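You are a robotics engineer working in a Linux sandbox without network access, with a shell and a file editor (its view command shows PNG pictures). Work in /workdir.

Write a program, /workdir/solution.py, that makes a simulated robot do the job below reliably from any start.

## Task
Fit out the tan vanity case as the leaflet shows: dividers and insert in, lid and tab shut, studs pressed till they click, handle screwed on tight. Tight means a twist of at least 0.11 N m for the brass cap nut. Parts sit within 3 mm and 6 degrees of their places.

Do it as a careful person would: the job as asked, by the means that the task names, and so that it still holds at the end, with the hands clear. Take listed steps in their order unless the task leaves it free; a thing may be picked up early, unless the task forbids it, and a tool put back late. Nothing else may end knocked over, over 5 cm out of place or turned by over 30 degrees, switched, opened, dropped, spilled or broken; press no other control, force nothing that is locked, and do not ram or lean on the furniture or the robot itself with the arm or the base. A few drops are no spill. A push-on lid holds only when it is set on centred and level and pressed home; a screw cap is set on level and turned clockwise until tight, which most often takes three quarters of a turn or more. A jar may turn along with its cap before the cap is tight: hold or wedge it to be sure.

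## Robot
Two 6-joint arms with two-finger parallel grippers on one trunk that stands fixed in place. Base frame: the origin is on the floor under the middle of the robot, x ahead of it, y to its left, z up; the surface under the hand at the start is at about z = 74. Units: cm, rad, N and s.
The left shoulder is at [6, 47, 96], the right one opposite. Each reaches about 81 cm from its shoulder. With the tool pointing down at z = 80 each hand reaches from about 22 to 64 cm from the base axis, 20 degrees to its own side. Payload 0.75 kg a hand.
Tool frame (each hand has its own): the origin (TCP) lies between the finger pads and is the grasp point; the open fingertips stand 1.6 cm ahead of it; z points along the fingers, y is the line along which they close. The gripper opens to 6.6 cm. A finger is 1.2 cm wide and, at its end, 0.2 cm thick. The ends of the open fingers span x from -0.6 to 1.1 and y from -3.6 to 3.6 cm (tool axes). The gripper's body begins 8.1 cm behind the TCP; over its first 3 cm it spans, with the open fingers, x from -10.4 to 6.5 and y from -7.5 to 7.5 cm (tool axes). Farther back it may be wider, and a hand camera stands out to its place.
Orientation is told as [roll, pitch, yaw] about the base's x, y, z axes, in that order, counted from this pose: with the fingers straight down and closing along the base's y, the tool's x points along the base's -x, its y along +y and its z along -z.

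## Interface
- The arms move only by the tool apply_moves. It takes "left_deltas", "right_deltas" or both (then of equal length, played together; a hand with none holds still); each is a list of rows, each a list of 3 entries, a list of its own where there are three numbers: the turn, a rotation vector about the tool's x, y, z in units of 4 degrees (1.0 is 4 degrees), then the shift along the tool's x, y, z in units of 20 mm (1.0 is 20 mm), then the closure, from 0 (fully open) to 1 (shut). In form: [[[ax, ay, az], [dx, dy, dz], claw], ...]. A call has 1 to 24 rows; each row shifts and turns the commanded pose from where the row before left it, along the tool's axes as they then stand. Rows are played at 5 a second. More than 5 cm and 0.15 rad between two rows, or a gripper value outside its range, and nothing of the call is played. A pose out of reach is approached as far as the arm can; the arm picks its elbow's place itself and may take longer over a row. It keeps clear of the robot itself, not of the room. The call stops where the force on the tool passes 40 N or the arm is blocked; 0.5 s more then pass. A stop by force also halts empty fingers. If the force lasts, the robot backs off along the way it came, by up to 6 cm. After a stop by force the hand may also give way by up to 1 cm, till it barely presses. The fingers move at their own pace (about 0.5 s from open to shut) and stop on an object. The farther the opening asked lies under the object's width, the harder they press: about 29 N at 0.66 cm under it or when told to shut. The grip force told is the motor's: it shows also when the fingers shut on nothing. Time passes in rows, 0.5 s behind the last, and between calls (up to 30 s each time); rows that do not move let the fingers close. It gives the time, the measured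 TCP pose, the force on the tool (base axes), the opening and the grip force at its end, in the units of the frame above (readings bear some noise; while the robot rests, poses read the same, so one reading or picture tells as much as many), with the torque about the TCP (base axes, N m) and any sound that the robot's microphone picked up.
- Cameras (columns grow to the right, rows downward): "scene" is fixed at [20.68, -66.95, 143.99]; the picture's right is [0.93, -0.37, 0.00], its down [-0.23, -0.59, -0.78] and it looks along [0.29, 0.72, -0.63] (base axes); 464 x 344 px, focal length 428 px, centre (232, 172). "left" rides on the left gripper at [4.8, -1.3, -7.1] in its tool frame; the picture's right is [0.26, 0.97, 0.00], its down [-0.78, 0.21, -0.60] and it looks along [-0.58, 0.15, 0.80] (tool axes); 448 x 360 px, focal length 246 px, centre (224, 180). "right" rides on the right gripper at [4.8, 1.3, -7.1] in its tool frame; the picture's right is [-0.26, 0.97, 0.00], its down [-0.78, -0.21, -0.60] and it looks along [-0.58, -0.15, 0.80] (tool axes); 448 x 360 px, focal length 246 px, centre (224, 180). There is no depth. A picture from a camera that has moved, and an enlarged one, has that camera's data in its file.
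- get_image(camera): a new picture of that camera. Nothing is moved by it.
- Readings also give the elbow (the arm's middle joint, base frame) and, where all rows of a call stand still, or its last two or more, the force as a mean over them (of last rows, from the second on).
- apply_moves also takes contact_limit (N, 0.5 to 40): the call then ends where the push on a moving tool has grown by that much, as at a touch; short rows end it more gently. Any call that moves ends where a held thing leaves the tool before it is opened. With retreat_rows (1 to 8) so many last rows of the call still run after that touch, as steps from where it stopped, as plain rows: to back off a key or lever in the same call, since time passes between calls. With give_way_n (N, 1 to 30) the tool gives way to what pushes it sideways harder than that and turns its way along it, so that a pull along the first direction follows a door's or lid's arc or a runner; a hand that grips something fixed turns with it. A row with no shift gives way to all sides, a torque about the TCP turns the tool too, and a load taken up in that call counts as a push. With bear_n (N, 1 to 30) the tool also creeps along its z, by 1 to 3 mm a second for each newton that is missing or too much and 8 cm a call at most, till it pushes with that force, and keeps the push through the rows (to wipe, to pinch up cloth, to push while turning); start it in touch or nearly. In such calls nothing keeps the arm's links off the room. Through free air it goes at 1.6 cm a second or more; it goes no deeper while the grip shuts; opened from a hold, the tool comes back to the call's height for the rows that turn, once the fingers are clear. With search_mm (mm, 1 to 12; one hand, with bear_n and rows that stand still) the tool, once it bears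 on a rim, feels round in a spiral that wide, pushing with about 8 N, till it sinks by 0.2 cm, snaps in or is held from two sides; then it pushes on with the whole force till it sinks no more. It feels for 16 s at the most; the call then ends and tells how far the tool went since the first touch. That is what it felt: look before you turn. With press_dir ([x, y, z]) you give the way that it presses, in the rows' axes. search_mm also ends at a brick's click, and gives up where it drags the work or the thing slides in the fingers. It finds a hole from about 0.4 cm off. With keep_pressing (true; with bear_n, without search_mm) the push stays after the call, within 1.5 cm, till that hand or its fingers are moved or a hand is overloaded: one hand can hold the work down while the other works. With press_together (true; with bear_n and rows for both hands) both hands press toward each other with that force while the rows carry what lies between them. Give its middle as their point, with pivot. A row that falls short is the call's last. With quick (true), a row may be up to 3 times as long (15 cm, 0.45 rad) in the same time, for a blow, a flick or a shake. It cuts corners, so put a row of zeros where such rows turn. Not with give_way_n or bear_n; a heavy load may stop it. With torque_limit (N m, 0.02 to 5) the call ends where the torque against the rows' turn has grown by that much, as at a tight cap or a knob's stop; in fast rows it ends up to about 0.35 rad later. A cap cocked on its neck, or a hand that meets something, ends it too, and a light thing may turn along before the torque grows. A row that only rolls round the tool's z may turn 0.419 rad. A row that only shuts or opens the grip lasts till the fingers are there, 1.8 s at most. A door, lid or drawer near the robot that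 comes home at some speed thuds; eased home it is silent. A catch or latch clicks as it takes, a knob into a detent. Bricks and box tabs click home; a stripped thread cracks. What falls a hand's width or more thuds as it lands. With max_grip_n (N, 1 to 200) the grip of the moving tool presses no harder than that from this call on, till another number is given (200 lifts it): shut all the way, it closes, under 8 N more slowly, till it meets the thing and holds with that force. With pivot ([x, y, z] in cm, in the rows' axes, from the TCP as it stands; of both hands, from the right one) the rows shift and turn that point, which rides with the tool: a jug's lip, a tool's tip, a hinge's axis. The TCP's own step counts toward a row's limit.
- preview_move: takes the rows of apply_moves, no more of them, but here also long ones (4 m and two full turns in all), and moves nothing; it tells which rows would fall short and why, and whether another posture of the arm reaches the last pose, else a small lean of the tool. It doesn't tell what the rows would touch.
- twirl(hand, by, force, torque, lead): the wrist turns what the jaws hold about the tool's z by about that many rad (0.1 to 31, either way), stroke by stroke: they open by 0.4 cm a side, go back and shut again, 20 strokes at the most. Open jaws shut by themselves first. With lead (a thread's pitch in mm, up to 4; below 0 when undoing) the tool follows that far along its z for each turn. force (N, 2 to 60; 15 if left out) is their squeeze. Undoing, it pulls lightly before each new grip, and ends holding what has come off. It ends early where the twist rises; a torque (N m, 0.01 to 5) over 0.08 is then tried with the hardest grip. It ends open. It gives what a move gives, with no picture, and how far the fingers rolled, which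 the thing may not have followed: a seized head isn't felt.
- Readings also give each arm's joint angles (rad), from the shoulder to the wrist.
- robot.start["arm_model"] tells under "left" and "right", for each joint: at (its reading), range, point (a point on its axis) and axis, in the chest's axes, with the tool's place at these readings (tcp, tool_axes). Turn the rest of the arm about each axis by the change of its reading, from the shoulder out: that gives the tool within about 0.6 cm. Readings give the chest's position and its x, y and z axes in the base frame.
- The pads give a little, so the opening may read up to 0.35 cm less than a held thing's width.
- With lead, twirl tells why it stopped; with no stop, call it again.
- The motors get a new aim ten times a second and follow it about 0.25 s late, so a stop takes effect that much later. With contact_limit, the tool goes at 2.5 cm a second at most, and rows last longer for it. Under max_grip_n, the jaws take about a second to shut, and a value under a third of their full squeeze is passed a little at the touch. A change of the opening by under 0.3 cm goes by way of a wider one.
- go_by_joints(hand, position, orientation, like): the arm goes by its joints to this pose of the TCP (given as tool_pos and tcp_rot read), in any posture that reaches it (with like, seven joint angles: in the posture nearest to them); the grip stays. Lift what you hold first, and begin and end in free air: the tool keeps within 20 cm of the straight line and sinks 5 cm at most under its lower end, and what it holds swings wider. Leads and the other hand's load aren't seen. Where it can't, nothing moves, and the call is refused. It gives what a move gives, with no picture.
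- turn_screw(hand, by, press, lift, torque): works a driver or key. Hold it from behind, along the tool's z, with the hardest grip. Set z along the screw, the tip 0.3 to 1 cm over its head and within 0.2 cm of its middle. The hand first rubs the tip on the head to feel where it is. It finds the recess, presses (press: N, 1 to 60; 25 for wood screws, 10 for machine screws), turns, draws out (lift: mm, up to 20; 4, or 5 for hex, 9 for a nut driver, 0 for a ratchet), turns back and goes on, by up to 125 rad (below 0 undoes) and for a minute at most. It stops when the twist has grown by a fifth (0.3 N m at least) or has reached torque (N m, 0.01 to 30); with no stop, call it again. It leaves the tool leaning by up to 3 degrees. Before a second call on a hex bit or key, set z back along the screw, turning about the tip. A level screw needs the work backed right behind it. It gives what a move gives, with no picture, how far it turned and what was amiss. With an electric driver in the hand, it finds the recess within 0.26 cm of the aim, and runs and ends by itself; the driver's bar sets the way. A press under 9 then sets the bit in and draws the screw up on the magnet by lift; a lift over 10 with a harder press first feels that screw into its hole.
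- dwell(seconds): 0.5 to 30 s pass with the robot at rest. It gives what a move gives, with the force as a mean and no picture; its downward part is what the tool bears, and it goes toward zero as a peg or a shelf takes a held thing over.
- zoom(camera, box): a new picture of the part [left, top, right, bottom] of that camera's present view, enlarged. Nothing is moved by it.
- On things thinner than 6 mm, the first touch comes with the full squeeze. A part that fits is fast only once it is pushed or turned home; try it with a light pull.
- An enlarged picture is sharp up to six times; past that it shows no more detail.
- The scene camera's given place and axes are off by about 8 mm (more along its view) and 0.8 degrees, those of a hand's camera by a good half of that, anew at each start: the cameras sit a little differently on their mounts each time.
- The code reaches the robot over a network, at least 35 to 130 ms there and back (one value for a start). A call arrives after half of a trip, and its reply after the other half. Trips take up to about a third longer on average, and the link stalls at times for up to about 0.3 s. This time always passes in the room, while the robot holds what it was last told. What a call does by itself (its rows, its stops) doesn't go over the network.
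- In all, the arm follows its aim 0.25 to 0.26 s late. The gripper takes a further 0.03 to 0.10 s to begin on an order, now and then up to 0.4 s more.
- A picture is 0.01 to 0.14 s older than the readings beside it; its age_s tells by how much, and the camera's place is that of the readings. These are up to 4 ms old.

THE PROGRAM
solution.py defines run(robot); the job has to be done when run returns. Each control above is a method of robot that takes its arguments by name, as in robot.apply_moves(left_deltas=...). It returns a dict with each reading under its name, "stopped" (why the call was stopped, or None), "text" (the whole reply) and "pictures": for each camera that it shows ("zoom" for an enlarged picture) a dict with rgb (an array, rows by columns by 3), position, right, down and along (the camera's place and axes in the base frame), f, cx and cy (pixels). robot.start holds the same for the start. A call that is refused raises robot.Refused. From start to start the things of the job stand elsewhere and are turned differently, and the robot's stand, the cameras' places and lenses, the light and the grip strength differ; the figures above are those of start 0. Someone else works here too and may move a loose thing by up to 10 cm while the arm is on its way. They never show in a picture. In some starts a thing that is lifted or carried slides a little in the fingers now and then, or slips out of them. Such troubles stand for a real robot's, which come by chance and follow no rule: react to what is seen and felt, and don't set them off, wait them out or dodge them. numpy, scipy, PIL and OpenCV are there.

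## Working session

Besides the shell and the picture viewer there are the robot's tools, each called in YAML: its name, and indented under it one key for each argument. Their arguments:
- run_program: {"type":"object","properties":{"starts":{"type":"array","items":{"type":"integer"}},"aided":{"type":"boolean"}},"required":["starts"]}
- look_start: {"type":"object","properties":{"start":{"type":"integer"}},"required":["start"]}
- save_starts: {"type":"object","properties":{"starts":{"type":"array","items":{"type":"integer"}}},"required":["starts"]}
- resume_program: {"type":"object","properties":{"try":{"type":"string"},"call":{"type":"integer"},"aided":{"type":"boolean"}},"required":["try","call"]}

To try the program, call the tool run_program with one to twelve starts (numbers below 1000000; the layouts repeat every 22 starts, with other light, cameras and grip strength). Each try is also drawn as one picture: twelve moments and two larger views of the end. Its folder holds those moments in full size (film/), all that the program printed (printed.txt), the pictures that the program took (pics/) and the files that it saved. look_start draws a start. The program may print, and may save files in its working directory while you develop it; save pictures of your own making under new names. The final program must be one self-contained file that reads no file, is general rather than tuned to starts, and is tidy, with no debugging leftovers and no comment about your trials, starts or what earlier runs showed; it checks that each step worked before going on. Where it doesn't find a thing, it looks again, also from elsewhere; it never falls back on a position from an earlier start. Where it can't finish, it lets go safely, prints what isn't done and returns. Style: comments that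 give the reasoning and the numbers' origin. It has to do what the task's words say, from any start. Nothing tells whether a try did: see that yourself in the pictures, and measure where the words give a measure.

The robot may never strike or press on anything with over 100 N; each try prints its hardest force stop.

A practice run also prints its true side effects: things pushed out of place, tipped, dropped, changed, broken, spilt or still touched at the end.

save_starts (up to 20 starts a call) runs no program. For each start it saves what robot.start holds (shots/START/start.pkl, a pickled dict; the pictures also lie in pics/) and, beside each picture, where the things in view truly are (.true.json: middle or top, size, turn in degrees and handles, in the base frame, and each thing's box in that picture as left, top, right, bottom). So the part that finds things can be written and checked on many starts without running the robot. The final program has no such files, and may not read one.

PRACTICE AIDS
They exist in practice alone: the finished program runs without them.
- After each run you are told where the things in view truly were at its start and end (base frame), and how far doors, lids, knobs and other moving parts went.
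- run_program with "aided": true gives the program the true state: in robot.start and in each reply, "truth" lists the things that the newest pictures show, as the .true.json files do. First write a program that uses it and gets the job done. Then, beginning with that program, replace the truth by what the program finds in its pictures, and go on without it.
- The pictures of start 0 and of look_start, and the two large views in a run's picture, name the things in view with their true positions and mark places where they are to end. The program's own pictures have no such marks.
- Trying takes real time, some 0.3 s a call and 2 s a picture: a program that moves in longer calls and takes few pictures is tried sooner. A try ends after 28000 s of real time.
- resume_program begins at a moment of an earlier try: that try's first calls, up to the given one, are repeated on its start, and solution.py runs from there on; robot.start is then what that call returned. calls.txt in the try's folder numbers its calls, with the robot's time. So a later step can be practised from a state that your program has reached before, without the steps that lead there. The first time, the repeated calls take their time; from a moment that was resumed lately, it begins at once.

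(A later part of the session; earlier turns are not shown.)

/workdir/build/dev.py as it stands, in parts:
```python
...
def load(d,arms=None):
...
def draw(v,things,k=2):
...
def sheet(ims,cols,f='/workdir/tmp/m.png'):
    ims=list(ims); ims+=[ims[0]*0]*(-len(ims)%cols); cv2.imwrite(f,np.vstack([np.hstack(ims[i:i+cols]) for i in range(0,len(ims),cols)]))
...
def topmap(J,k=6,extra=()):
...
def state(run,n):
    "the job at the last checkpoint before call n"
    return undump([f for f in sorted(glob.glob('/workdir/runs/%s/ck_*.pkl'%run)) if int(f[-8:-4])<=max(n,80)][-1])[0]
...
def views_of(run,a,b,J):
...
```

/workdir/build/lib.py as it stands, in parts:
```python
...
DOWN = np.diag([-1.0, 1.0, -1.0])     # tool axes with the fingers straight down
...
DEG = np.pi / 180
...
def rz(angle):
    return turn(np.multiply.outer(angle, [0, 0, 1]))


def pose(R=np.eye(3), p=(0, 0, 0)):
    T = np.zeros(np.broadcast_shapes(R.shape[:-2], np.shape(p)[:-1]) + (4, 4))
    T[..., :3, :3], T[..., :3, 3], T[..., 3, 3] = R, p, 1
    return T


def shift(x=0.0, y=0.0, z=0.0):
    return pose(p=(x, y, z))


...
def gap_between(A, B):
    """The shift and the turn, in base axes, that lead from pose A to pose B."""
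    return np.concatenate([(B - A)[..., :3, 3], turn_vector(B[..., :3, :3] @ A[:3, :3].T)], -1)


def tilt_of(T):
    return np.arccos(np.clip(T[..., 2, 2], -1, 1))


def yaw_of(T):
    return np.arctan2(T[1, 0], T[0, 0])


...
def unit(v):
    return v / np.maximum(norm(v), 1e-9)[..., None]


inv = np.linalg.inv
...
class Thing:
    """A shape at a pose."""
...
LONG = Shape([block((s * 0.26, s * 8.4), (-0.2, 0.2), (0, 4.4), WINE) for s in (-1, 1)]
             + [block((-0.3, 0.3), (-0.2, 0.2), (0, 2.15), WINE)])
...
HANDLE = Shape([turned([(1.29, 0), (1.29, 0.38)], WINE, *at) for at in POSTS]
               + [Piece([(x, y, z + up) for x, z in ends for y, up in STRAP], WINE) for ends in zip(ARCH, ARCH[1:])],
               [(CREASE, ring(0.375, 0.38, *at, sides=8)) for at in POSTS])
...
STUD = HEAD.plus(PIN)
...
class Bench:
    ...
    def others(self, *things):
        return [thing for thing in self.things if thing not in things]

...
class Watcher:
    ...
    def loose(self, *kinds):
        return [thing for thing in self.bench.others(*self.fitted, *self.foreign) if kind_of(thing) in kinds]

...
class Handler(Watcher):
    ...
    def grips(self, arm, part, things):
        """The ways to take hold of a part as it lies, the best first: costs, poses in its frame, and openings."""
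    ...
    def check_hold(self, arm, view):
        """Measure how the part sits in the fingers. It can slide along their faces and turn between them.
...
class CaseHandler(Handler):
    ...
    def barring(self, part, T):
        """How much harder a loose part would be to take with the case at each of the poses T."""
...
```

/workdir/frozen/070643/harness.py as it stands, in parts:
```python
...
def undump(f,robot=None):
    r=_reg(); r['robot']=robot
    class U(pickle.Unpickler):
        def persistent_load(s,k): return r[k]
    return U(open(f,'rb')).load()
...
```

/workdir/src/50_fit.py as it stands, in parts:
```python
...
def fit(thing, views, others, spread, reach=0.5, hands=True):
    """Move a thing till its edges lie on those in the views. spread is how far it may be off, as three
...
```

View /workdir/tmp/m.png

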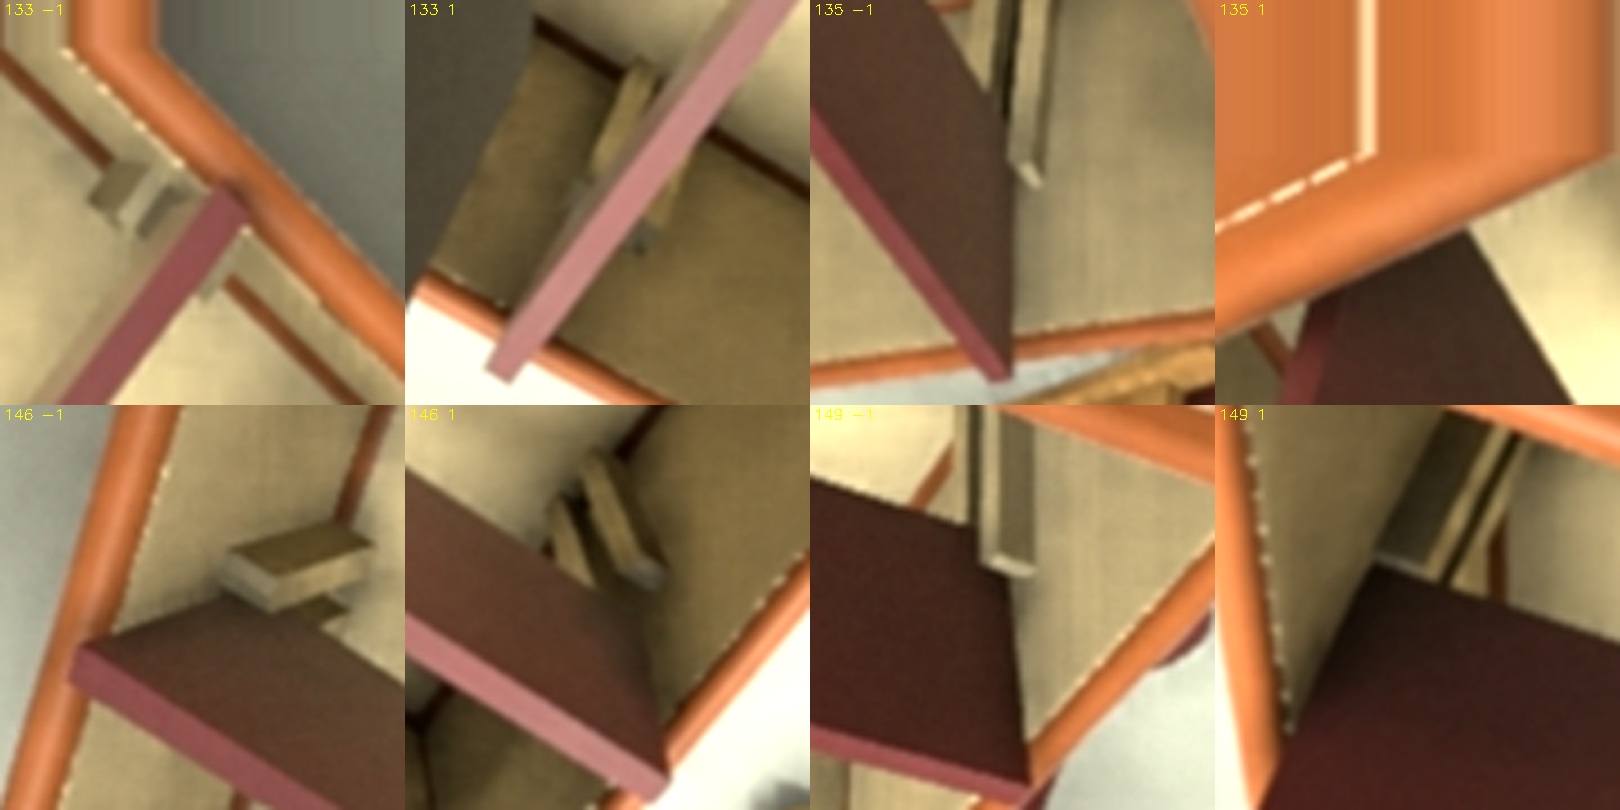

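```bash
cd /workdir; cat src/50_fit.py; cat > tmp/t1.py <<'E'
from dev import *
for d in sorted(glob.glob('/workdir/runs/03[23]_*')):
    out=[]; k=0
    for f in sorted(glob.glob(d+'/hold_*.pkl'))[:10]:
        v,things,tr,case=undump(f); A=v.arm
        if A.load.shape is not LONG: continue
        tip=v.camera@inv(A.mount)@A.fingers
        for sp in([.08,.04,.08,.012,.02,.012],[.08,.15,.08,.05,.02,.05]):
            A.load.T=tip@A.hold; q=fit(A.load,[v],things,sp,.33); g=gap_between(A.hold,inv(tip)@A.load.T)
            out+=['%.2f'%q,g*[10,10,10,57,57,57]]
        out+=['hx %.1f'%A.hold[0,3],'cam',(inv(A.fingers)@A.mount)[:3,3]]
        break
    print(d[-2:],*out)
E
cd build; python - <../tmp/t1.py
```

```text
# ---------------------------------------------------------------- fitting shapes to pictures

# Hue (degrees), saturation and brightness of the materials once the table counts as white. Each is told
# by where its range begins to hold, holds fully, begins to fade and has faded.
ANY = (-999, -998, 998, 999)
PALETTE = [(TAN, (11, 15, 23.5, 26), (0.2, 0.33, 0.82, 0.95), ANY),
           (CREAM, (27, 32, 41, 48), (0.1, 0.18, 0.47, 0.6), (0.2, 0.35, 9, 10)),
           (WINE, (-35, -18, 9, 17), (0.15, 0.28, 2, 3), ANY),
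           (BRASS, (31, 34, 50, 62), (0.33, 0.5, 2, 3), ANY),
           (BRASS, (20, 25, 50, 62), (0.7, 0.8, 2, 3), ANY),        # where it mirrors wood or leather
           (WOOD, (23, 26, 31.5, 34), (0.25, 0.38, 0.68, 0.8), ANY),
           (DARK, ANY, (-2, -1, 0.3, 0.5), (-2, -1, 0.3, 0.45)),
           (GREY, ANY, (-2, -1, 0.1, 0.18), (0.3, 0.42, 9, 10))]
HSV_STEPS = [(np.arange(256) * 1.5 + 180) % 360 - 180, np.arange(256) / 255, np.arange(256) / 128]
LIKENESS = np.float32([[np.interp(steps, ranges[k], (0, 1, 1, 0)) for _, *ranges in PALETTE]
                       for k, steps in enumerate(HSV_STEPS)])


def materials(colours):
    """How much each colour of a white-balanced picture looks like each material, from 0 to 1."""
    hsv = cv2.split(cv2.convertScaleAbs(cv2.cvtColor(colours, cv2.COLOR_RGB2HSV) * np.float32([1 / 1.5, 255, 128])))
    out = np.zeros((GREY + 1,) + colours.shape[:2], np.float32)
    for k, (material, *_) in enumerate(PALETTE):
        hue, saturation, value = [cv2.LUT(channel, table) for channel, table in zip(hsv, LIKENESS[:, k])]
        out[material] = np.maximum(out[material], hue * saturation * value)
    return np.moveaxis(out, 0, 2)


def outline(thing, view, others, most=260):
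    """The points of a thing's outlines and lines that a view should show: where they are in the thing,
    their pixels, their outward normals in the picture, and the materials inside and outside."""
    edges, inside, eye = thing.shape.edges, thing.shape.kinds, view.camera[:3, 3]
    points = moved(thing.T, edges[:, 0])
    along, first, second = np.swapaxes(edges[:, 1:] @ thing.T[:3, :3].T, 0, 1)
    sight = points - eye
    rim = (first * sight).sum(1) * (second * sight).sum(1) < 0        # one face toward the eye, one away
    index = np.flatnonzero((rim | (inside < 0)) & view.holds(view.project(points)) & (view.local(points)[:, 2] > 3))
    index = index[np.linspace(0, len(index) - 1, min(len(index), 2 * most)).astype(int)]
    pixels, far, inside = view.project(points[index]), norm(sight[index]), inside[index]
    out = np.cross(along[index], sight[index])
    out *= np.where((out * (first + second)[index]).sum(1) < 0, -1, 1)[:, None]
    normals = unit((out @ view.camera[:3, :3])[:, :2])
    probes = pixels + np.multiply.outer([-1.5, -0.2, 0.4, 2.5], normals)
    depth, material, number = [a.reshape(4, -1) for a in cast(eye, view.rays(probes).reshape(-1, 3), [thing] + others)]
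    inside = np.where((inside == BRASS) & (material == BRASS).all(0) & (depth[3] > far + 0.15), CREASE, inside)
    shows = (number[:2] == 0).all(0) & np.where(
        inside < 0, depth[1] > far - 0.1,
        (material[:2] == inside).all(0) & (material[2:] != inside).all(0) & (depth[2:] > far - 0.5).all(0))
    return edges[index[shows], 0], pixels[shows], normals[shows], inside[shows], material[3, shows]


class Scan:
    """Short lines across a thing's expected edges in one view, and how edge-like each place on them is."""
    HALF = 10

    def __init__(self, thing, view, others, reach):
        self.points, pixels, self.normals, inside, outside = outline(thing, view, others)
        if len(pixels) < 4:
            return
        local = view.local(moved(thing.T, self.points))
        self.scale = view.f / np.median(local[:, 2])                 # pixels to the cm
        self.step = max(reach * self.scale / self.HALF, 0.8)
        places = pixels[:, None] + self.normals[:, None] * self.step * np.arange(-self.HALF - 3, self.HALF + 4)[:, None]
        aside = self.normals[:, None] @ [[0, 1], [-1, 0]]
        picture = view.rgb / view.arm.white
        colours = sum(cv2.remap(picture, (places + s * aside).astype(np.float32), None, cv2.INTER_LINEAR,
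                                borderMode=cv2.BORDER_REPLICATE) for s in (-1, 0, 1)) / 3

        def at(values, offset):
            return values[:, 3 + offset:values.shape[1] - 3 + offset]

        like, rows = materials(colours), np.arange(len(pixels))
        own, beyond = like[rows, :, inside], like[rows, :, outside]
        beyond = np.where(outside[:, None] < 0, 1 - own, np.maximum(beyond, 0.5 * (1 - own)))
        fitting = np.maximum(at(own, -1), at(own, -2)) * np.maximum(at(beyond, 2), at(beyond, 3))
        fitting[inside < 0] = 0.7
        change = norm(at(colours, 1) - at(colours, -1))
        # A seam is a pale thread: it stands out most in blue.
        blue, wide = ndimage.uniform_filter1d(colours[..., 2], 3), 2 + (0.1 * self.scale > 2.5 * self.step)
        thread = 3 * (at(blue, 0) - np.maximum(at(blue, wide), at(blue, -wide)))
        change[inside == SEAM] = np.maximum(thread, 0)[inside == SEAM]
        contrast = (change / (at(colours, 0).mean(2) + 0.15)) ** 2
        self.score = contrast / (contrast + 0.15 ** 2) * (0.1 + 0.9 * fitting)
        before, after = np.roll(change, 1, 1), np.roll(change, -1, 1)
        self.peaks = np.where((change >= before) & (change > after), self.score, 0)
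        self.peaks[:, [0, -1]] = 0
        between = np.clip((after - before) / (2 * np.maximum(2 * change - before - after, 1e-6)), -0.5, 0.5)
        self.places = np.arange(-self.HALF, self.HALF + 1) + between
        # How many steps each point moves along its line as the thing shifts or turns about its middle.
        pull = np.c_[self.normals, -(self.normals * local[:, :2]).sum(1) / local[:, 2]] * view.f / local[:, 2:]
        pull = pull @ view.camera[:3, :3].T @ thing.T[:3, :3] / self.step
        self.motion = np.c_[pull, np.cross(self.points - thing.shape.middle, pull)]


def fit(thing, views, others, spread, reach=0.5, hands=True):
    """Move a thing till its edges lie on those in the views. spread is how far it may be off, as three
    shifts and three turns along its own axes; reach how far to look for the edges. Returns the share of
    its edges that were found, from 0 to 1, and sets thing.doubt to what is left of the spread."""
    middle, spread, total = shift(*thing.shape.middle), np.array(spread, float), np.zeros(6)
    chance = np.random.default_rng(0).normal(size=(400, 6)) * np.linspace(0, 1.2, 400)[:, None]
    others = [other for other in others if other is not thing]
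    thing.doubt = spread
    for stage, span in enumerate([reach, reach / 2, min(reach / 4, 0.15), 0.08]):
        scans = [Scan(thing, view, others + fingers_in(view) * hands, span) for view in views]
        scans = [scan for scan in scans if len(scan.points) > 3]
        if not scans:
            return 0.0
        # Each view may also be shifted a little as a whole: the calibration is good to about 0.3 mm.
        J = np.c_[np.vstack([scan.motion for scan in scans]),
                  linalg.block_diag(*[scan.normals * scan.scale / scan.step for scan in scans])]
        firmness = np.r_[spread, [0.03] * 2 * len(scans)] ** -2
        places, peaks = np.vstack([scan.places for scan in scans]), np.vstack([scan.peaks for scan in scans])
        # The shapes are good to about 0.25 mm and an edge is found to half a step.
        error = np.concatenate([np.full(len(s.points), np.hypot(0.5, 0.025 * s.scale / s.step)) for s in scans])
        x, rows = np.zeros(J.shape[1]), np.arange(len(J))
        if stage == 0:                # many poses are tried first, so as not to settle on a neighbouring edge
            trials = chance * np.minimum(spread, np.repeat([reach, reach / thing.shape.radius], 3) / 1.5)
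            score = ndimage.gaussian_filter1d(np.pad(np.vstack([s.score for s in scans]), [(0, 0), (3, 3)]), 1.2)
            lands = np.clip(np.rint(J[:, :6] @ trials.T) + Scan.HALF + 3, 0, score.shape[1] - 1).astype(int)
            x[:6] = trials[score[rows[:, None], lands].sum(0).argmax()]
        for leeway in (4, 3, 2.2, 1.8, 1.5, 1.5):
            miss = places - (J @ x)[:, None]
            match = peaks * np.exp(-0.5 * (miss / (leeway * error[:, None])) ** 2)
            best = match.argmax(1)
            miss, match = miss[rows, best], match[rows, best]
            weight = match / (2 * error) ** 2             # neighbouring points err alike, so each counts less
            H = J.T @ (J * weight[:, None]) + np.diag(firmness)
            x += np.linalg.solve(H, J.T @ (weight * miss) - firmness * np.r_[total + x[:6], x[6:]])
        thing.T, total = thing.T @ middle @ twist(x[:6]) @ inv(middle), total + x[:6]
    thing.doubt = np.sqrt(np.diag(inv(H))[:6])
    return match.sum() / (len(match) + 3)
23 0.40 [-0.02  0.16 -0.19  0.08 -0.01  0.04] 0.40 [-0.11  0.37 -0.09 -0.03  0.03 -0.02] hx 1.2 cam [ 5.27 -1.73 -8.86]
24 0.37 [-0.15 -0.1   0.06 -0.19 -0.04 -0.2 ] 0.37 [-0.13 -0.19 -0.06 -0.19  0.06 -0.24] hx 1.3 cam [ 4.73 -1.17 -9.04]
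26 0.38 [-0.04 -0.15  0.15 -0.24 -0.09 -0.19] 0.33 [-0.   -0.29  0.02 -0.21 -0.02 -0.18] hx 1.2 cam [ 4.48 -1.04 -8.9 ]
27 0.32 [-0.04 -0.03  0.03 -0.07 -0.04 -0.08] 0.33 [-0.01 -0.02  0.   -0.1  -0.01 -0.11] hx 1.3 cam [ 4.12 -0.99 -8.11]
28 0.39 [-0.12  0.12 -0.11 -0.06  0.01 -0.08] 0.39 [-0.14  0.36 -0.09 -0.27  0.08 -0.19] hx 1.2 cam [ 4.52 -1.23 -8.57]
29 0.41 [ 0.26  0.15 -0.06  0.15 -0.06  0.32] 0.43 [ 0.11  0.22  0.05  0.14 -0.19  0.47] hx 1.1 cam [ 4.52 -1.38 -8.66]
30 0.32 [ 0.02  0.01  0.02 -0.03 -0.05 -0.01] 0.34 [-0.02  0.04 -0.01 -0.08 -0.02 -0.01] hx 1.2 cam [ 3.82 -1.33 -8.06]
31 0.41 [-0.16 -0.01 -0.06  0.   -0.11 -0.21] 0.39 [-0.09  0.02 -0.05  0.02  0.   -0.36] hx 1.2 cam [ 4.85 -1.68 -9.04]
32 0.26 [-0.07 -0.09  0.07 -0.   -0.17 -0.28] 0.21 [-0.01 -0.12  0.01  0.02 -0.02 -0.45] hx -1.1 cam [ 3.84 -1.65 -8.44]
33 0.48 [-0.02 -0.03  0.01  0.09 -0.19 -0.33] 0.48 [-0.02 -0.1  -0.    0.18 -0.03 -0.39] hx 1.1 cam [ 4.08 -0.86 -8.44]
12 0.42 [-0.09 -0.06  0.06 -0.19 -0.11 -0.32] 0.42 [-0.03 -0.04 -0.01 -0.27  0.01 -0.4 ] hx 1.3 cam [ 4.83 -1.09 -9.44]
13 0.18 [-0.01 -0.02  0.03 -0.02 -0.03 -0.03] 0.20 [-0.   -0.06  0.   -0.01 -0.01 -0.05] hx 1.2 cam [ 4.42 -1.59 -8.46]
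14 0.36 [-0.25 -0.36  0.26 -0.44 -0.15 -0.48] 0.37 [-0.1  -0.74 -0.03 -0.35  0.05 -0.42] hx 1.3 cam [ 5.02 -1.3  -8.97]
15 0.40 [ 0.03 -0.17  0.15 -0.15 -0.07 -0.05] 0.38 [ 0.05 -0.34  0.04 -0.03 -0.05 -0.03] hx 1.1 cam [ 3.8  -0.77 -7.73]
16 0.37 [-0.03 -0.08  0.09 -0.05 -0.07 -0.12] 0.37 [ 0.   -0.24  0.01 -0.    0.   -0.07] hx -1.2 cam [ 4.4  -1.72 -8.72]
17 0.37 [-0.17 -0.39  0.34 -0.33 -0.11 -0.32] 0.38 [-0.03 -0.89  0.03 -0.11  0.01 -0.26] hx 1.2 cam [ 4.5  -1.5  -9.06]
18 0.38 [-0.04 -0.29  0.18 -0.25  0.05  0.07] 0.33 [-0.02 -0.66  0.01 -0.02  0.01  0.16] hx 1.1 cam [ 4.41 -0.99 -8.87]
19 0.35 [-0.05 -0.28  0.34 -0.35 -0.29 -0.39] 0.35 [ 0.04 -0.6   0.06 -0.24 -0.14 -0.5 ] hx 1.2 cam [ 3.97 -1.37 -8.47]
20 0.37 [-0.01  0.11 -0.15  0.13  0.1   0.14] 0.37 [-0.05  0.19 -0.05  0.14  0.04  0.13] hx 1.2 cam [ 4.71 -1.2  -8.67]
21 0.39 [ 0.18 -0.02  0.09  0.01 -0.03  0.24] 0.40 [ 0.17 -0.1   0.11  0.02 -0.22  0.49] hx 1.2 cam [ 4.42 -1.39 -8.37]
```

```bash
cd /workdir; cat runs/03[123]_*/out.txt | grep " worked" | awk '{print int($4*20+100.5)/20-5}' | sort -n | uniq -c | tr '\n' ';'; echo; tools/o 033_start15 444 464 | cut -c1-170;  tools/o 033_start21 485 493 | cut -c1-170; grep -h "case move" runs/033_start{15,21}/out.txt; tools/o 033_start19 275 345 | cut -c1-200
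```

```text
      1 -0.4;      2 -0.25;      7 -0.2;     15 -0.15;     34 -0.1;     51 -0.05;     70 0;     53 0.05;     34 0.1;     20 0.15;      9 0.2;      4 0.25;      4 0.3;      4 0.35;      3 0.4;      1 0.45;      2 0.6;      3 0.65;
#446 711s case 0.65 [0.16 -0.07 -0.01 0.15 -0.02 0.05] Ca[39.88 16.31 77.91] y-82.6 t0
#446 711s sits [0.69 0.69] [1.05 0.28 0.09] 0.67 C[40.69 10.27 83.57] y-82.4 t1
#446 711s ===== 13 the handle cpu 62
#450 721s confirm 0.74 Ha[35.74 27.83 75.54] y-164.7 t0
#450 721s fetch inf False
the handle: neither hand can take the handle
#454 728s confirm 0.74 Ha[35.73 27.85 75.56] y-164.7 t0
#454 728s fetch inf False
the handle: neither hand can take the handle
#458 735s confirm 0.74 Ha[35.76 27.85 75.56] y-164.7 t0
#458 735s fetch inf False
the handle: neither hand can take the handle
#462 743s confirm 0.74 Ha[35.72 27.85 75.58] y-164.6 t0
#462 743s fetch inf False
the handle: neither hand can take the handle
#462 743s FAILED the handle
#463 746s ===== 14 cap nut 1 cpu 65
#487 774s case 0.63 [0.37 0.25 0.14 0.05 -0.04 -0.07] Ca[48.23 26.98 77.92] y-157.0 t0
#487 774s sits [0.72 0.72] [-1.06 0.53 0.27] 0.18 C[42.7 24.52 83.6] y113.0 t0
#487 774s ===== 13 the handle cpu 70
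#491 779s confirm 0.70 Ha[64.06 3.12 75.52] y63.0 t0
#491 779s fetch inf False
the handle: neither hand can take the handle
#74 101s case move 9.15 3.31 Ca[40 16 77.89] y-84.0 t0 [0 -5.22 5.3]
#74 99s case move inf 8.15 Ca[48 28 77.89] y-156.0 t0 [3.03 8.21 16.85] In[42.74 21.08 75.25] y-96.6 t0
#278 477s confirm 0.66 S[41.39 -2.43 74.89] y-0.0 t1
#278 477s there [np.float64(0.65)] S[41.39 -2.43 74.9] y-0.0 t0
#278 477s fetch 0.37 10.00
#281 486s hover 0.62 [0.24 0.73 -0.02 -0.02 0.13 -0] S[41.41 -2.36 74.89] y-0.0 t0
#284 489s settle 1 [-0.24 -0.1 0.22 0.07 0.01 0.23]
#285 490s grip 1.22
#289 495s hold [0.43 0.37 0.43 0.4 0.38 0.17] [-2.89 1.87 -13.04] S[38.74 17.78 85.41] y-179.1 t13
#289 495s case 0.61 [0.17 0.9 -0.21 0.02 0.04 0.04] Ca[32.53 13.66 77.94] y-178.9 t0
#296 504s dip 6 0.44 [-0.09 -0.34 0 -0.14 -0.01 -0.33]
#297 506s peck -0.34 [-0.19 1.3 -3.45 0.96 0.42 -0.02] [-2.8, 3.4, 6.4]
#298 507s press 8 0.25 [1.5, -2.9, 11.6]
#299 509s press 15 0.23 [1.1, -0.8, 15.4]
#306 520s case 0.54 [-0.12 -0.7 0.35 0.02 0.12 -0.09] Ca[32.53 13.59 77.97] y-178.9 t0
#306 520s sits [0.07 0.11] [-0.16 1.02 5.63] 0.37 S[39.96 17.73 84.09] y-179.1 t0
stud 1: the stud is not in its place
#318 544s confirm 0.22 S[38.85 17.81 83.93] y-166.2 t74
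#318 544s there [np.float64(0.5)] S[38.93 18.04 83.99] y-77.3 t90
#318 544s fetch 5.13 40.00
#318 544s relay left 5.54 [48 16 74] 0.00 40.00
#320 549s hover 0.50 [0.12 -0.86 0.16 -0 0.01 0] S[38.94 17.95 84.01] y-167.7 t90
#323 552s settle 1 [-0.47 -0.38 0.15 0.14 -0.04 -0.1]
#324 553s grip 1.25
#328 563s hold [0.48 0.51 0.57 0.55 0.33 0.52] [-0.71 3.94 11.3] S[47.93 16.01 76.78] y59.9 t12
#332 569s dip 3 0.48 [0.16 0.38 0 0.04 -0.76 -0.1]
#340 582s confirm 0.62 S[62.32 11.34 74.91] y-0.0 t1
#340 582s there [np.float64(0.63)] S[62.32 11.34 74.91] y-0.0 t1
#340 582s fetch 2.52 30.00
#342 586s hover 0.54 [0.15 -0.29 -0.04 0.02 -0 -0] S[62.33 11.31 74.91] y-0.0 t1
```

```bash
cd /workdir; tools/o 033_start19 345 525 | grep -v "settle\| there\| hover" | cut -c1-170; cat > tmp/t1.py <<'E'
from dev import *
ims=[]
for f in sorted(glob.glob('/workdir/runs/033_start19/hold_*.pkl')):
    v,things,tr,case=undump(f); A=v.arm
    if A.load.shape is STUD and len(ims)<10:
        J=state('033_start19',300); J.bench.things=things; J.check_hold(A,v); v.n=int(f[-8:-4]); ims.append(draw(v,[A.load],1))
sheet(ims,5)
E
cd build; python - <../tmp/t1.py
```

```text
#349 593s grip 1.25
#353 598s hold [0.54 0.51 0.5 0.45 0.29 0.15] [0.83 0.81 0.24] S[41 17.86 86.24] y1.1 t0
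#353 598s case 0.68 [1.61 -0.32 -0.18 -0.02 -0.01 -0.08] Ca[32.68 13.57 77.95] y-179.0 t0
#357 602s dip 3 0.54 [0.14 -0.29 0 -0.37 -0.23 -0.19]
#358 604s peck -0.56 [-0.33 1.27 -5.56 1.04 0.43 -0.41] [-0.6, 1.3, 3.1]
#359 605s !! snap
#359 605s press 8 -0.07 [0.8, -2.8, 9.0]
#366 615s case 0.59 [-1.59 0.51 0.14 0.03 0.09 0.8] Ca[32.53 13.61 77.97] y-178.2 t0
#366 615s sits [0.61 0.61] [-0.03 -0 0.28] 0.17 S[39.89 17.95 83.55] y1.9 t0
#366 615s ===== 8 stud 2 cpu 70
#371 627s confirm 0.67 S[52.25 -2.41 74.82] y-0.0 t0
#371 627s fetch 2.64 30.00
#378 640s grip 1.25
#382 644s hold [0.49 0.46 0.44 0.41 0.28 0.34] [-0.31 0.44 0.03] S[40.15 8.62 86.49] y-88.4 t1
#382 644s case 0.75 [-0.53 0.26 -0.04 0.01 -0.02 -0.29] Ca[32.47 13.64 77.97] y-178.5 t0
#390 653s dip 6 0.46 [-0.56 -0.17 -0.24 -0.25 -0.13 0.05]
#391 655s peck -0.53 [0.06 0.5 -5.28 0.52 0.48 0.32] [-3.0, 1.9, 2.0]
#392 656s !! snap
#392 656s press 8 -0.09 [2.5, -1.3, 11.1]
#399 665s case 0.66 [0.11 1.29 -0.03 0.13 0.01 0.25] Ca[32.48 13.76 77.96] y-178.3 t0
#399 665s sits [0.58 0.59] [0.07 -0.32 0.13] 0.17 S[40.07 9.89 83.52] y-88.2 t0
#399 665s ===== 9 stud 3 cpu 72
#404 675s confirm 0.69 S[41.43 -21.03 74.71] y0.0 t0
#404 675s fetch inf False
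#404 675s relay right 0.80 [28 -4 74] 0.00 0.00
#413 688s grip 1.25
#416 692s hold [0.56 0.54 0.5 0.5 0.37 0.41] [-0.24 -0.67 0.07] S[28.2 -4.24 77.13] y-29.9 t1
#420 696s dip 3 0.50 [-0.33 0.13 0 -0.14 -0.04 -0.09]
#429 713s confirm 0.66 S[28 -4.05 74.88] y-29.9 t1
#429 713s fetch 0.00 0.00
#436 722s grip 1.27
#440 728s hold [0.54 0.47 0.43 0.44 0.22 0.24] [0.45 0.28 -0.21] S[24.28 16.67 85.63] y-118.6 t1
#440 728s case 0.55 [-0.76 0.15 -0.15 -0.06 -0.12 0.1] Ca[32.39 13.79 77.95] y-178.2 t0
#442 730s dip 1 0.54 [0.13 -0.24 0 -0.32 -0 0.14]
#443 732s !! snap
#443 732s peck -0.61 [-0.09 1.62 -6.15 1.15 0.85 -0.04] [-0.5, -0.1, 3.6]
#450 742s case 0.53 [-0.95 1.02 0.25 -0.01 -0.04 -0.47] Ca[32.3 13.89 77.97] y-178.6 t0
#450 742s sits [0.58 0.58] [-0.26 0.05 -0.03] 0.21 S[24.73 17.83 83.52] y-119.1 t0
#450 742s ===== 10 stud 4 cpu 75
#454 749s confirm 0.66 S[47.94 16.34 74.32] y59.3 t0
#454 749s fetch 0.29 10.00
#460 759s grip 1.25
#464 765s hold [0.19 0.5 0.48 0.1 0.22 0.36] [-2.11 -6.38 0.06] S[23.81 10.31 86.48] y151.1 t1
#464 765s case 0.71 [0.15 0.67 -0.38 -0.01 -0.01 -0.12] Ca[32.32 13.96 77.93] y-178.8 t0
#469 771s dip 4 0.43 [-0.13 -0.09 0 -0.03 -0.03 -0.01]
#470 772s peck 0.01 [0.35 -0.67 0.07 0.38 0.18 -0.01] [-3.4, 5.9, 15.7]
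#474 775s hold [0.52 0.49 0.44 0.43 0.17 0.23] [0.06 -0.16 0.01] S[24 10.21 85.8] y151.1 t0
#474 775s case 0.71 [0.23 -0.27 -0.21 -0 -0 -0.1] Ca[32.34 13.93 77.91] y-178.9 t0
#478 779s dip 3 0.38 [-0.19 -0.21 0 -0.58 0.22 0.04]
#479 781s peck 0.05 [0.3 -0.49 0.51 0.03 0.57 0.05] [-3.5, 6.9, 14.6]
#483 783s hold [0.5 0.47 0.41 0.43 0.21 0.25] [0.06 -0.1 -0] S[24.07 10.27 85.8] y151.0 t0
#483 783s case 0.73 [-0.13 0.17 -0.07 0 0 -0.02] Ca[32.33 13.94 77.91] y-178.9 t0
#488 789s dip 4 0.33 [-0.25 -0.25 0 -0.2 -0.19 -0.05]
#489 790s peck 0.05 [0.12 -0.4 0.52 0.28 0 -0.1] [-2.3, 5.1, 16.1]
#493 793s hold [0.52 0.48 0.45 0.42 0.23 0.25] [0.04 -0.08 0.01] S[23.98 10.24 85.76] y151.1 t0
#493 793s case 0.69 [-0.06 -0.18 0.02 0 0.01 0.01] Ca[32.33 13.93 77.91] y-178.9 t0
#496 796s dip 2 0.40 [-0.11 0.33 0 0.26 0.22 0.24]
#497 798s peck 0.08 [0.6 -0.49 0.78 0.57 0.38 0.27] [-4.1, 7.0, 13.8]
#501 800s hold [0.49 0.49 0.43 0.45 0.23 0.27] [0.06 -0.1 0.03] S[23.93 10.25 85.92] y151.1 t0
#501 800s case 0.72 [0.19 0.07 0.06 -0 0.02 0.01] Ca[32.35 13.93 77.91] y-178.9 t0
#505 805s dip 3 0.21 [0.26 -0.27 0 -0.03 -0.35 -0.08]
#506 806s peck 0.06 [0.31 -0.46 0.57 0.41 -0.09 -0.12] [-4.1, 6.8, 14.0]
#510 808s hold [0.51 0.5 0.44 0.43 0.29 0.22] [0 -0.05 -0.05] S[23.9 10.23 85.97] y151.2 t0
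#510 808s case 0.70 [-0.07 0.14 -0.01 -0 0.01 0.01] Ca[32.34 13.95 77.91] y-178.8 t0
#514 813s dip 3 0.22 [-0.16 -0.17 0 0.08 -0.08 0.02]
#515 814s peck 0.06 [0.38 -0.93 0.6 0.28 0.03 -0.03] [-2.5, 6.5, 15.0]
stud 4: the stud did not find its place
#519 817s hold [0.51 0.47 0.45 0.43 0.24 0.25] [0.06 -0.08 0.02] S[23.88 10.33 85.7] y151.2 t0
#519 817s case 0.71 [0.07 -0.06 -0.22 0 -0.01 0.01] Ca[32.34 13.94 77.89] y-178.8 t0
#524 822s dip 4 0.20 [-0.21 0.18 -0.1 -0.22 -0.03 -0.08]
#525 824s peck 0.09 [0.12 -0.19 0.94 0.08 0.15 -0.1] [-1.5, 5.2, 15.1]
```

View /workdir/tmp/m.png

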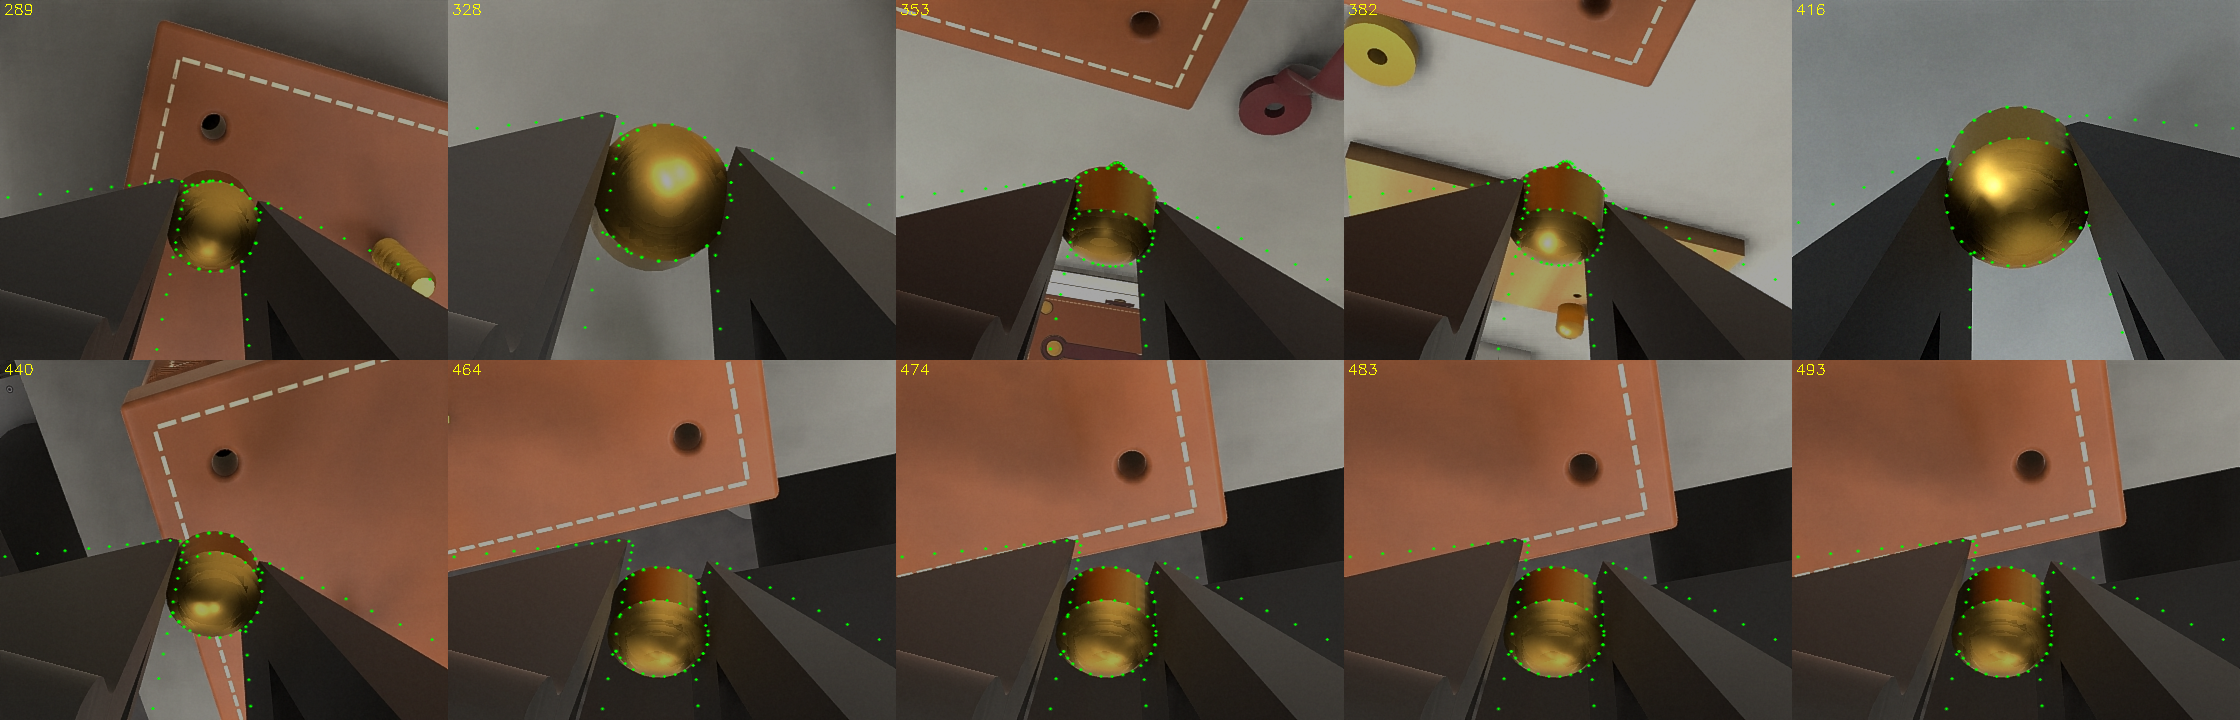

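```bash
cd /workdir; tools/o 033_start19 450 462 | cut -c1-170; cat tools/hd.py; cat src/55_find.py | sed -n 95,160p; cat > tmp/t1.py <<'E'
from dev import *
r='033_start19'; J=state(r,450); V=views_of(r,451,460,J); p=Thing(STUD,shift(47.94,16.34,74.32-.85))
sheet([draw(v,[p],1) for v in V],3)
for v in V: print(unit(p.middle-v.camera[:3,3]))
E
cd build; python - <../tmp/t1.py
```

```text
#450 742s case 0.53 [-0.95 1.02 0.25 -0.01 -0.04 -0.47] Ca[32.3 13.89 77.97] y-178.6 t0
#450 742s sits [0.58 0.58] [-0.26 0.05 -0.03] 0.21 S[24.73 17.83 83.52] y-119.1 t0
#450 742s ===== 10 stud 4 cpu 75
#454 749s confirm 0.66 S[47.94 16.34 74.32] y59.3 t0
#454 749s there [np.float64(0.67)] S[47.94 16.33 74.3] y0.0 t0
#454 749s fetch 0.29 10.00
#456 755s hover 0.59 [0.34 0.64 0.05 0.01 0.03 -0] S[47.97 16.4 74.3] y-0.0 t0
#459 758s settle 1 [0.26 -0.18 -1.25 -0.19 -0.21 0.06]
#460 759s grip 1.25
# hold checks replayed: error before/after (mm, tool axes) against the truth, frames matched by the case
from dev import *
import harness
out={}
for f in sorted(glob.glob('/workdir/runs/03[1-9]_*/hold_*.pkl')):
    view,things,truth,case=undump(f); A=view.arm; p=A.load; k=LET[p.shape]
    if k not in os.environ['KINDS'].split(): continue
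    n,h=harness.TRUE[k]; c=[t for t in truth or [] if t['name']=='tan vanity case']; l=[t for t in truth or [] if t['name'].endswith(n)]
    if not c or not l: continue
    tip=view.camera@inv(A.mount)@A.fingers; off=moved(case.T,[[0,0,3.9]])[0]-c[0]['centre']
    def err():
        m=moved(tip@A.hold,[[0,0,h]])[0]-off; t=min(l,key=lambda t:norm(m-t['centre'])); return ((m-t['centre'])@tip[:3,:3]*10)[[0,2]].round(1)
    N=[]; lib.note=lambda *a:N.append(a[1:3]); J=Job.__new__(Job); J.bench=Bench(); J.bench.things=things
    e0=err(); J.check_hold(A,view); e1=err(); out.setdefault(k,[]).append((norm(e0),norm(e1)))
    if norm(N[0][1])>float(os.environ.get('TH',1.2)) or norm(e1)>2.2: print(f[14:-4].replace('start','').replace('hold_',''),k,N[0][0],N[0][1].round(1),e0,e1)
for k,v in out.items(): print(k,len(v),np.sqrt(np.mean(np.minimum(v,5)**2,0)))
    votes, best, top, tried = votes_for(shapes[0], views, known, box, cell), None, 0, []

    def refine(thing, count, reach):
        lean = 0.02 if tilt_of(thing.T) < 0.1 else 0.15
        shown = best_views(views, thing.middle, known, count) if len(views) > count else views
        thing.quality = fit(thing, shown, known, [reach] * 3 + [lean, lean, 0.15], reach)
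        return thing.quality

    for _ in range(3):                # something else of its colour may draw all the first guesses
        before = tried[:]
        for tilt, shape in itertools.product(tilts, shapes):
            if tilt != 0 and best and best.quality > 0.62:
                break
            for score, T in guesses(shape.core, votes, tilt, before):
                tried.append(Thing(shape.core, T))
                if score > 0.12 and score / 2 + 0.75 > top:
                    thing = Thing(shape, T)
                    merit = refine(thing, 4, 2 * cell) + score / 2 - 0.05 * (tilt != 0)   # in doubt, it stands upright
                    if merit > top:
                        best, top = thing, merit
        if best and refine(best, 10, 1.5 * cell) > 0.4:
            break
    return best if best and best.quality > 0.25 else None


def brass_spots(views, known, box):
    """Places where something small and brassy lies, the likeliest first."""
    votes = votes_for(STUD, views, known, box, 0.5)
    blob = ndimage.gaussian_filter(votes.share, 0.8) - 0.7 * ndimage.gaussian_filter(votes.share, 3.0)
    peaks = (blob == ndimage.maximum_filter(blob, 5)) & (blob > 0.15)
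    return votes.places[peaks][np.argsort(-blob[peaks])]


def identify(spot, views, known, rivals=()):
    """The brass part that best explains the views of a spot. Each kind is tried upright, and if that leaves
    doubt, tipped in all directions. A stud's head looks much the same any way up. Only its pin tells, which
    takes about 15 pixels to the cm."""
    def trial(shape, R):
        part, lean = Thing(shape, pose(R, spot - R @ shape.pieces[0].middle)), 0.03 if R[2, 2] > 0.99 else 0.25
        part.quality = fit(part, views[:4], known, [0.4 * shape.radius] * 3 + [lean, lean, 0.01], 0.7 * shape.radius)
        return part

    def merit(part):
        upright = tilt_of(part.T) < 0.1
        part.quality = fit(part, views, known, [0.2] * 3 + [0.03 if upright else 0.15] * 2 + [0.01], 0.3)
        # Nothing sinks into the table, except a stud's pin.
        part.quality -= max(TABLE - 0.15 - moved(part.T, part.shape.pieces[0].corners)[:, 2].min(), 0) / 2
        if part.shape is STUD and sharp and not upright:
            pin = fit(Thing(PIN, part.T), views, known + [Thing(HEAD, part.T)], [0.04] * 6, 0.12)
            return part.quality + 0.8 * (pin - 0.28)    # of a pin that is there, 0.4 or more of the edges show
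        return part.quality + 0.03 * upright

    sharp = any(view.f > 15 * view.local(spot)[2] for view in views)
    best = max([trial(shape, np.eye(3)) for shape in BRASSES] + list(rivals), key=merit)
    parts = [trial(shape, rz(2 * np.pi * k / count) @ rx(tilt * DEG)) for shape, tilt, count in TIPPED
             for k in range(count) if 0.15 < best.quality < 0.55 or sharp and best.shape is shape is STUD]
    return max([best] + sorted(parts, key=lambda part: -part.quality)[:5], key=merit) if parts else best


def around(place, half):
    return place + np.outer([-1, 1], half * np.ones(3))


def inside(place, box):
    return ((place > box[0]) & (place < box[1])).all()
[-0.42 -0.3  -0.86]
[ 0.48 -0.52 -0.71]
[-0.47 -0.11 -0.87]
```

View /workdir/tmp/m.png

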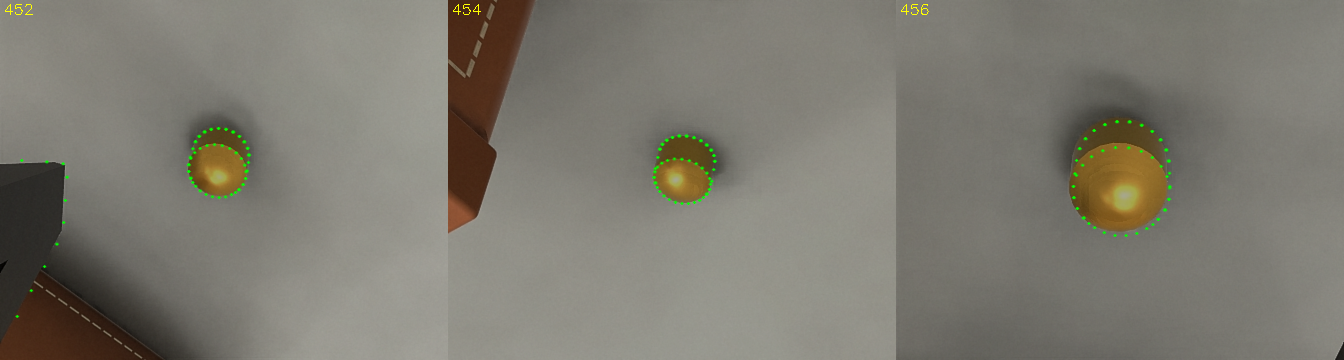

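```bash
cd /workdir; cat > tmp/t1.py <<'E'
from dev import *
ims=[]
for n in(80,446):
    J=state('033_start15',n); p=J.loose(HANDLE)[0]; print(J.case.T[:2,3],yaw_of(J.case.T),p.middle,J.left.hand,J.left.upper,J.left.fore,J.left.crook)
    for oth in (J.bench.others(p),J.bench.others(p,J.case)):
        c,G,o=J.grips(J.left,p,oth); print(c,tilt_of(G@pose(DOWN))/DEG)
    print(J.barring(p,J.case.T[None]),J.barring(p,pose(rz(-84*DEG),[40,16,74])[None]))
    ims.append(topmap(J))
J=state('033_start21',490); ims.append(topmap(J))
sheet(ims[1:],2)
E
cd build; python - <../tmp/t1.py; cd ..; tools/o 033_start21 575 690 | grep -v "settle\| dip\|stroke\| case " | cut -c1-170
```

```text
[41.49 13.62] -1.4852806249158585 [35.74 27.84 75.46] 19.982332196217737 30.581375050837725 30.00577277791725 0.19590655004826057
[0.   0.   0.09 0.09 0.09 0.1  0.34 0.34 0.39 0.4  0.77 0.8  0.88 1.34 2.45 5.13 5.13] [ 0.  0. 10. 10. 10. 10. 20. 20. 20. 20. 30. 30. 30. 40. 30. 40. 40.]
[0.   0.   0.08 0.08 0.09 0.09 0.34 0.34 0.39 0.4  0.76 0.77 0.88 1.34 1.37 1.72 2.45] [ 0.  0. 10. 10. 10. 10. 20. 20. 20. 20. 30. 30. 30. 40. 40. 40. 30.]
[0.] [0.]
[39.88 16.32] -1.4415247870213364 [35.74 27.84 75.46] 19.982332196217737 30.581375050837725 30.00577277791725 0.19590655004826057
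[] []
[2.48 4.69 4.86 4.95 5.14 5.74 6.54 6.69 6.86 6.88 6.89 7.63] [20. 10. 20. 20. 20. 10. 30. 30. 40.  0. 30. 40.]
[2.21] [2.21]
#584 917s twists 8 [0.14 0.22 0.3] 1.66 [1.3, -1.9, 8.8]
#588 922s missed 0.78 [1.44 -2.59 -10.11 4.31 3.38 22.96]
#592 928s sits [0.45 0.46] [-0.34 0.38 0.32] 0.09 N[53.67 29.44 85.32] y51.3 t0
#592 928s ===== 15 cap nut 2 cpu 74
#596 936s confirm 0.69 N[26.96 -0.14 74.94] y179.6 t87
#596 936s there [np.float64(0.68)] N[26.96 -0.15 74.94] y179.6 t86
#596 936s fetch inf False
#596 936s relay left 9.32 [28 10 74.88] 90.00 90.00
#598 939s hover 0.57 [-0.25 -0.15 0.13 0.01 -0.08 0.05] N[26.93 -0.16 74.95] y-176.0 t87
#602 944s grip 1.59
#605 953s !! stopped in row 18 (left hand): the held thing left the tool; the commanded pose is now the measured one 
cap nut 2: the left arm was stopped: stopped in row 18 (left hand): the held thing left the tool; the commanded pose is now the measured one
#611 968s missed 0.79 [2.36 18.21 -1.23 2.35 2.64 1.6]
#616 978s missed 0.84 [0.46 -15.97 -1.95 -4.54 -1.17 -2.5]
#620 983s confirm 0.56 N[28.23 6.13 75.54] y0.3 t1
#620 983s fetch 0.00 0.00
#622 986s hover 0.68 [-0.08 -0.68 0.16 0.04 -0.03 -0] N[28.22 6.07 75.56] y0.3 t1
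#629 993s grip 1.66
#633 998s hold [0.45 0.43 0.38 0.38 0.23 0.36] [0.71 0.11 0.35] N[41.77 24.09 87.54] y-128.4 t0
#637 1003s peck 0.53 [1.48 -0.86 5.27 -0.17 -0.61 0.09] [-8.4, 5.6, 17.4]
#641 1006s hold [0.44 0.39 0.38 0.36 0.21 0.35] [0.15 -0.07 0.19] N[41.85 24.05 87.67] y-128.2 t0
#646 1012s peck 0.54 [2.21 -1 5.34 -0.57 -0.2 0.49] [-7.6, 5.5, 19.1]
#650 1014s hold [0.46 0.43 0.38 0.38 0.27 0.32] [0.15 -0.16 0.21] N[41.84 24.05 87.85] y-128.1 t0
#655 1020s peck 0.50 [2.54 -1.49 5.06 -0.09 -0.8 0.1] [-4.1, 3.1, 15.1]
#659 1022s hold [0.5 0.46 0.41 0.42 0.28 0.36] [0.09 -0.11 0.12] N[41.57 23.94 87.69] y-127.9 t0
#666 1030s peck 0.55 [1.91 -0.97 5.45 -0.51 -0.06 -0.1] [-8.1, 5.3, 18.0]
#670 1032s hold [0.51 0.45 0.42 0.43 0.31 0.37] [0.08 -0.11 0.1] N[41.64 23.87 87.66] y-128.2 t0
#677 1040s peck 0.52 [2.11 -1.95 5.23 0.05 0.56 0.36] [-9.4, 5.7, 20.4]
#681 1042s hold [0.47 0.43 0.4 0.39 0.24 0.34] [-0.09 -0.3 0.11] N[41.75 23.97 87.66] y-128.1 t0
#687 1049s peck 0.49 [3.04 -1.63 4.95 -0.36 -0.36 0.17] [-3.8, 2.4, 16.2]
cap nut 2: the cap nut did not find its place
```

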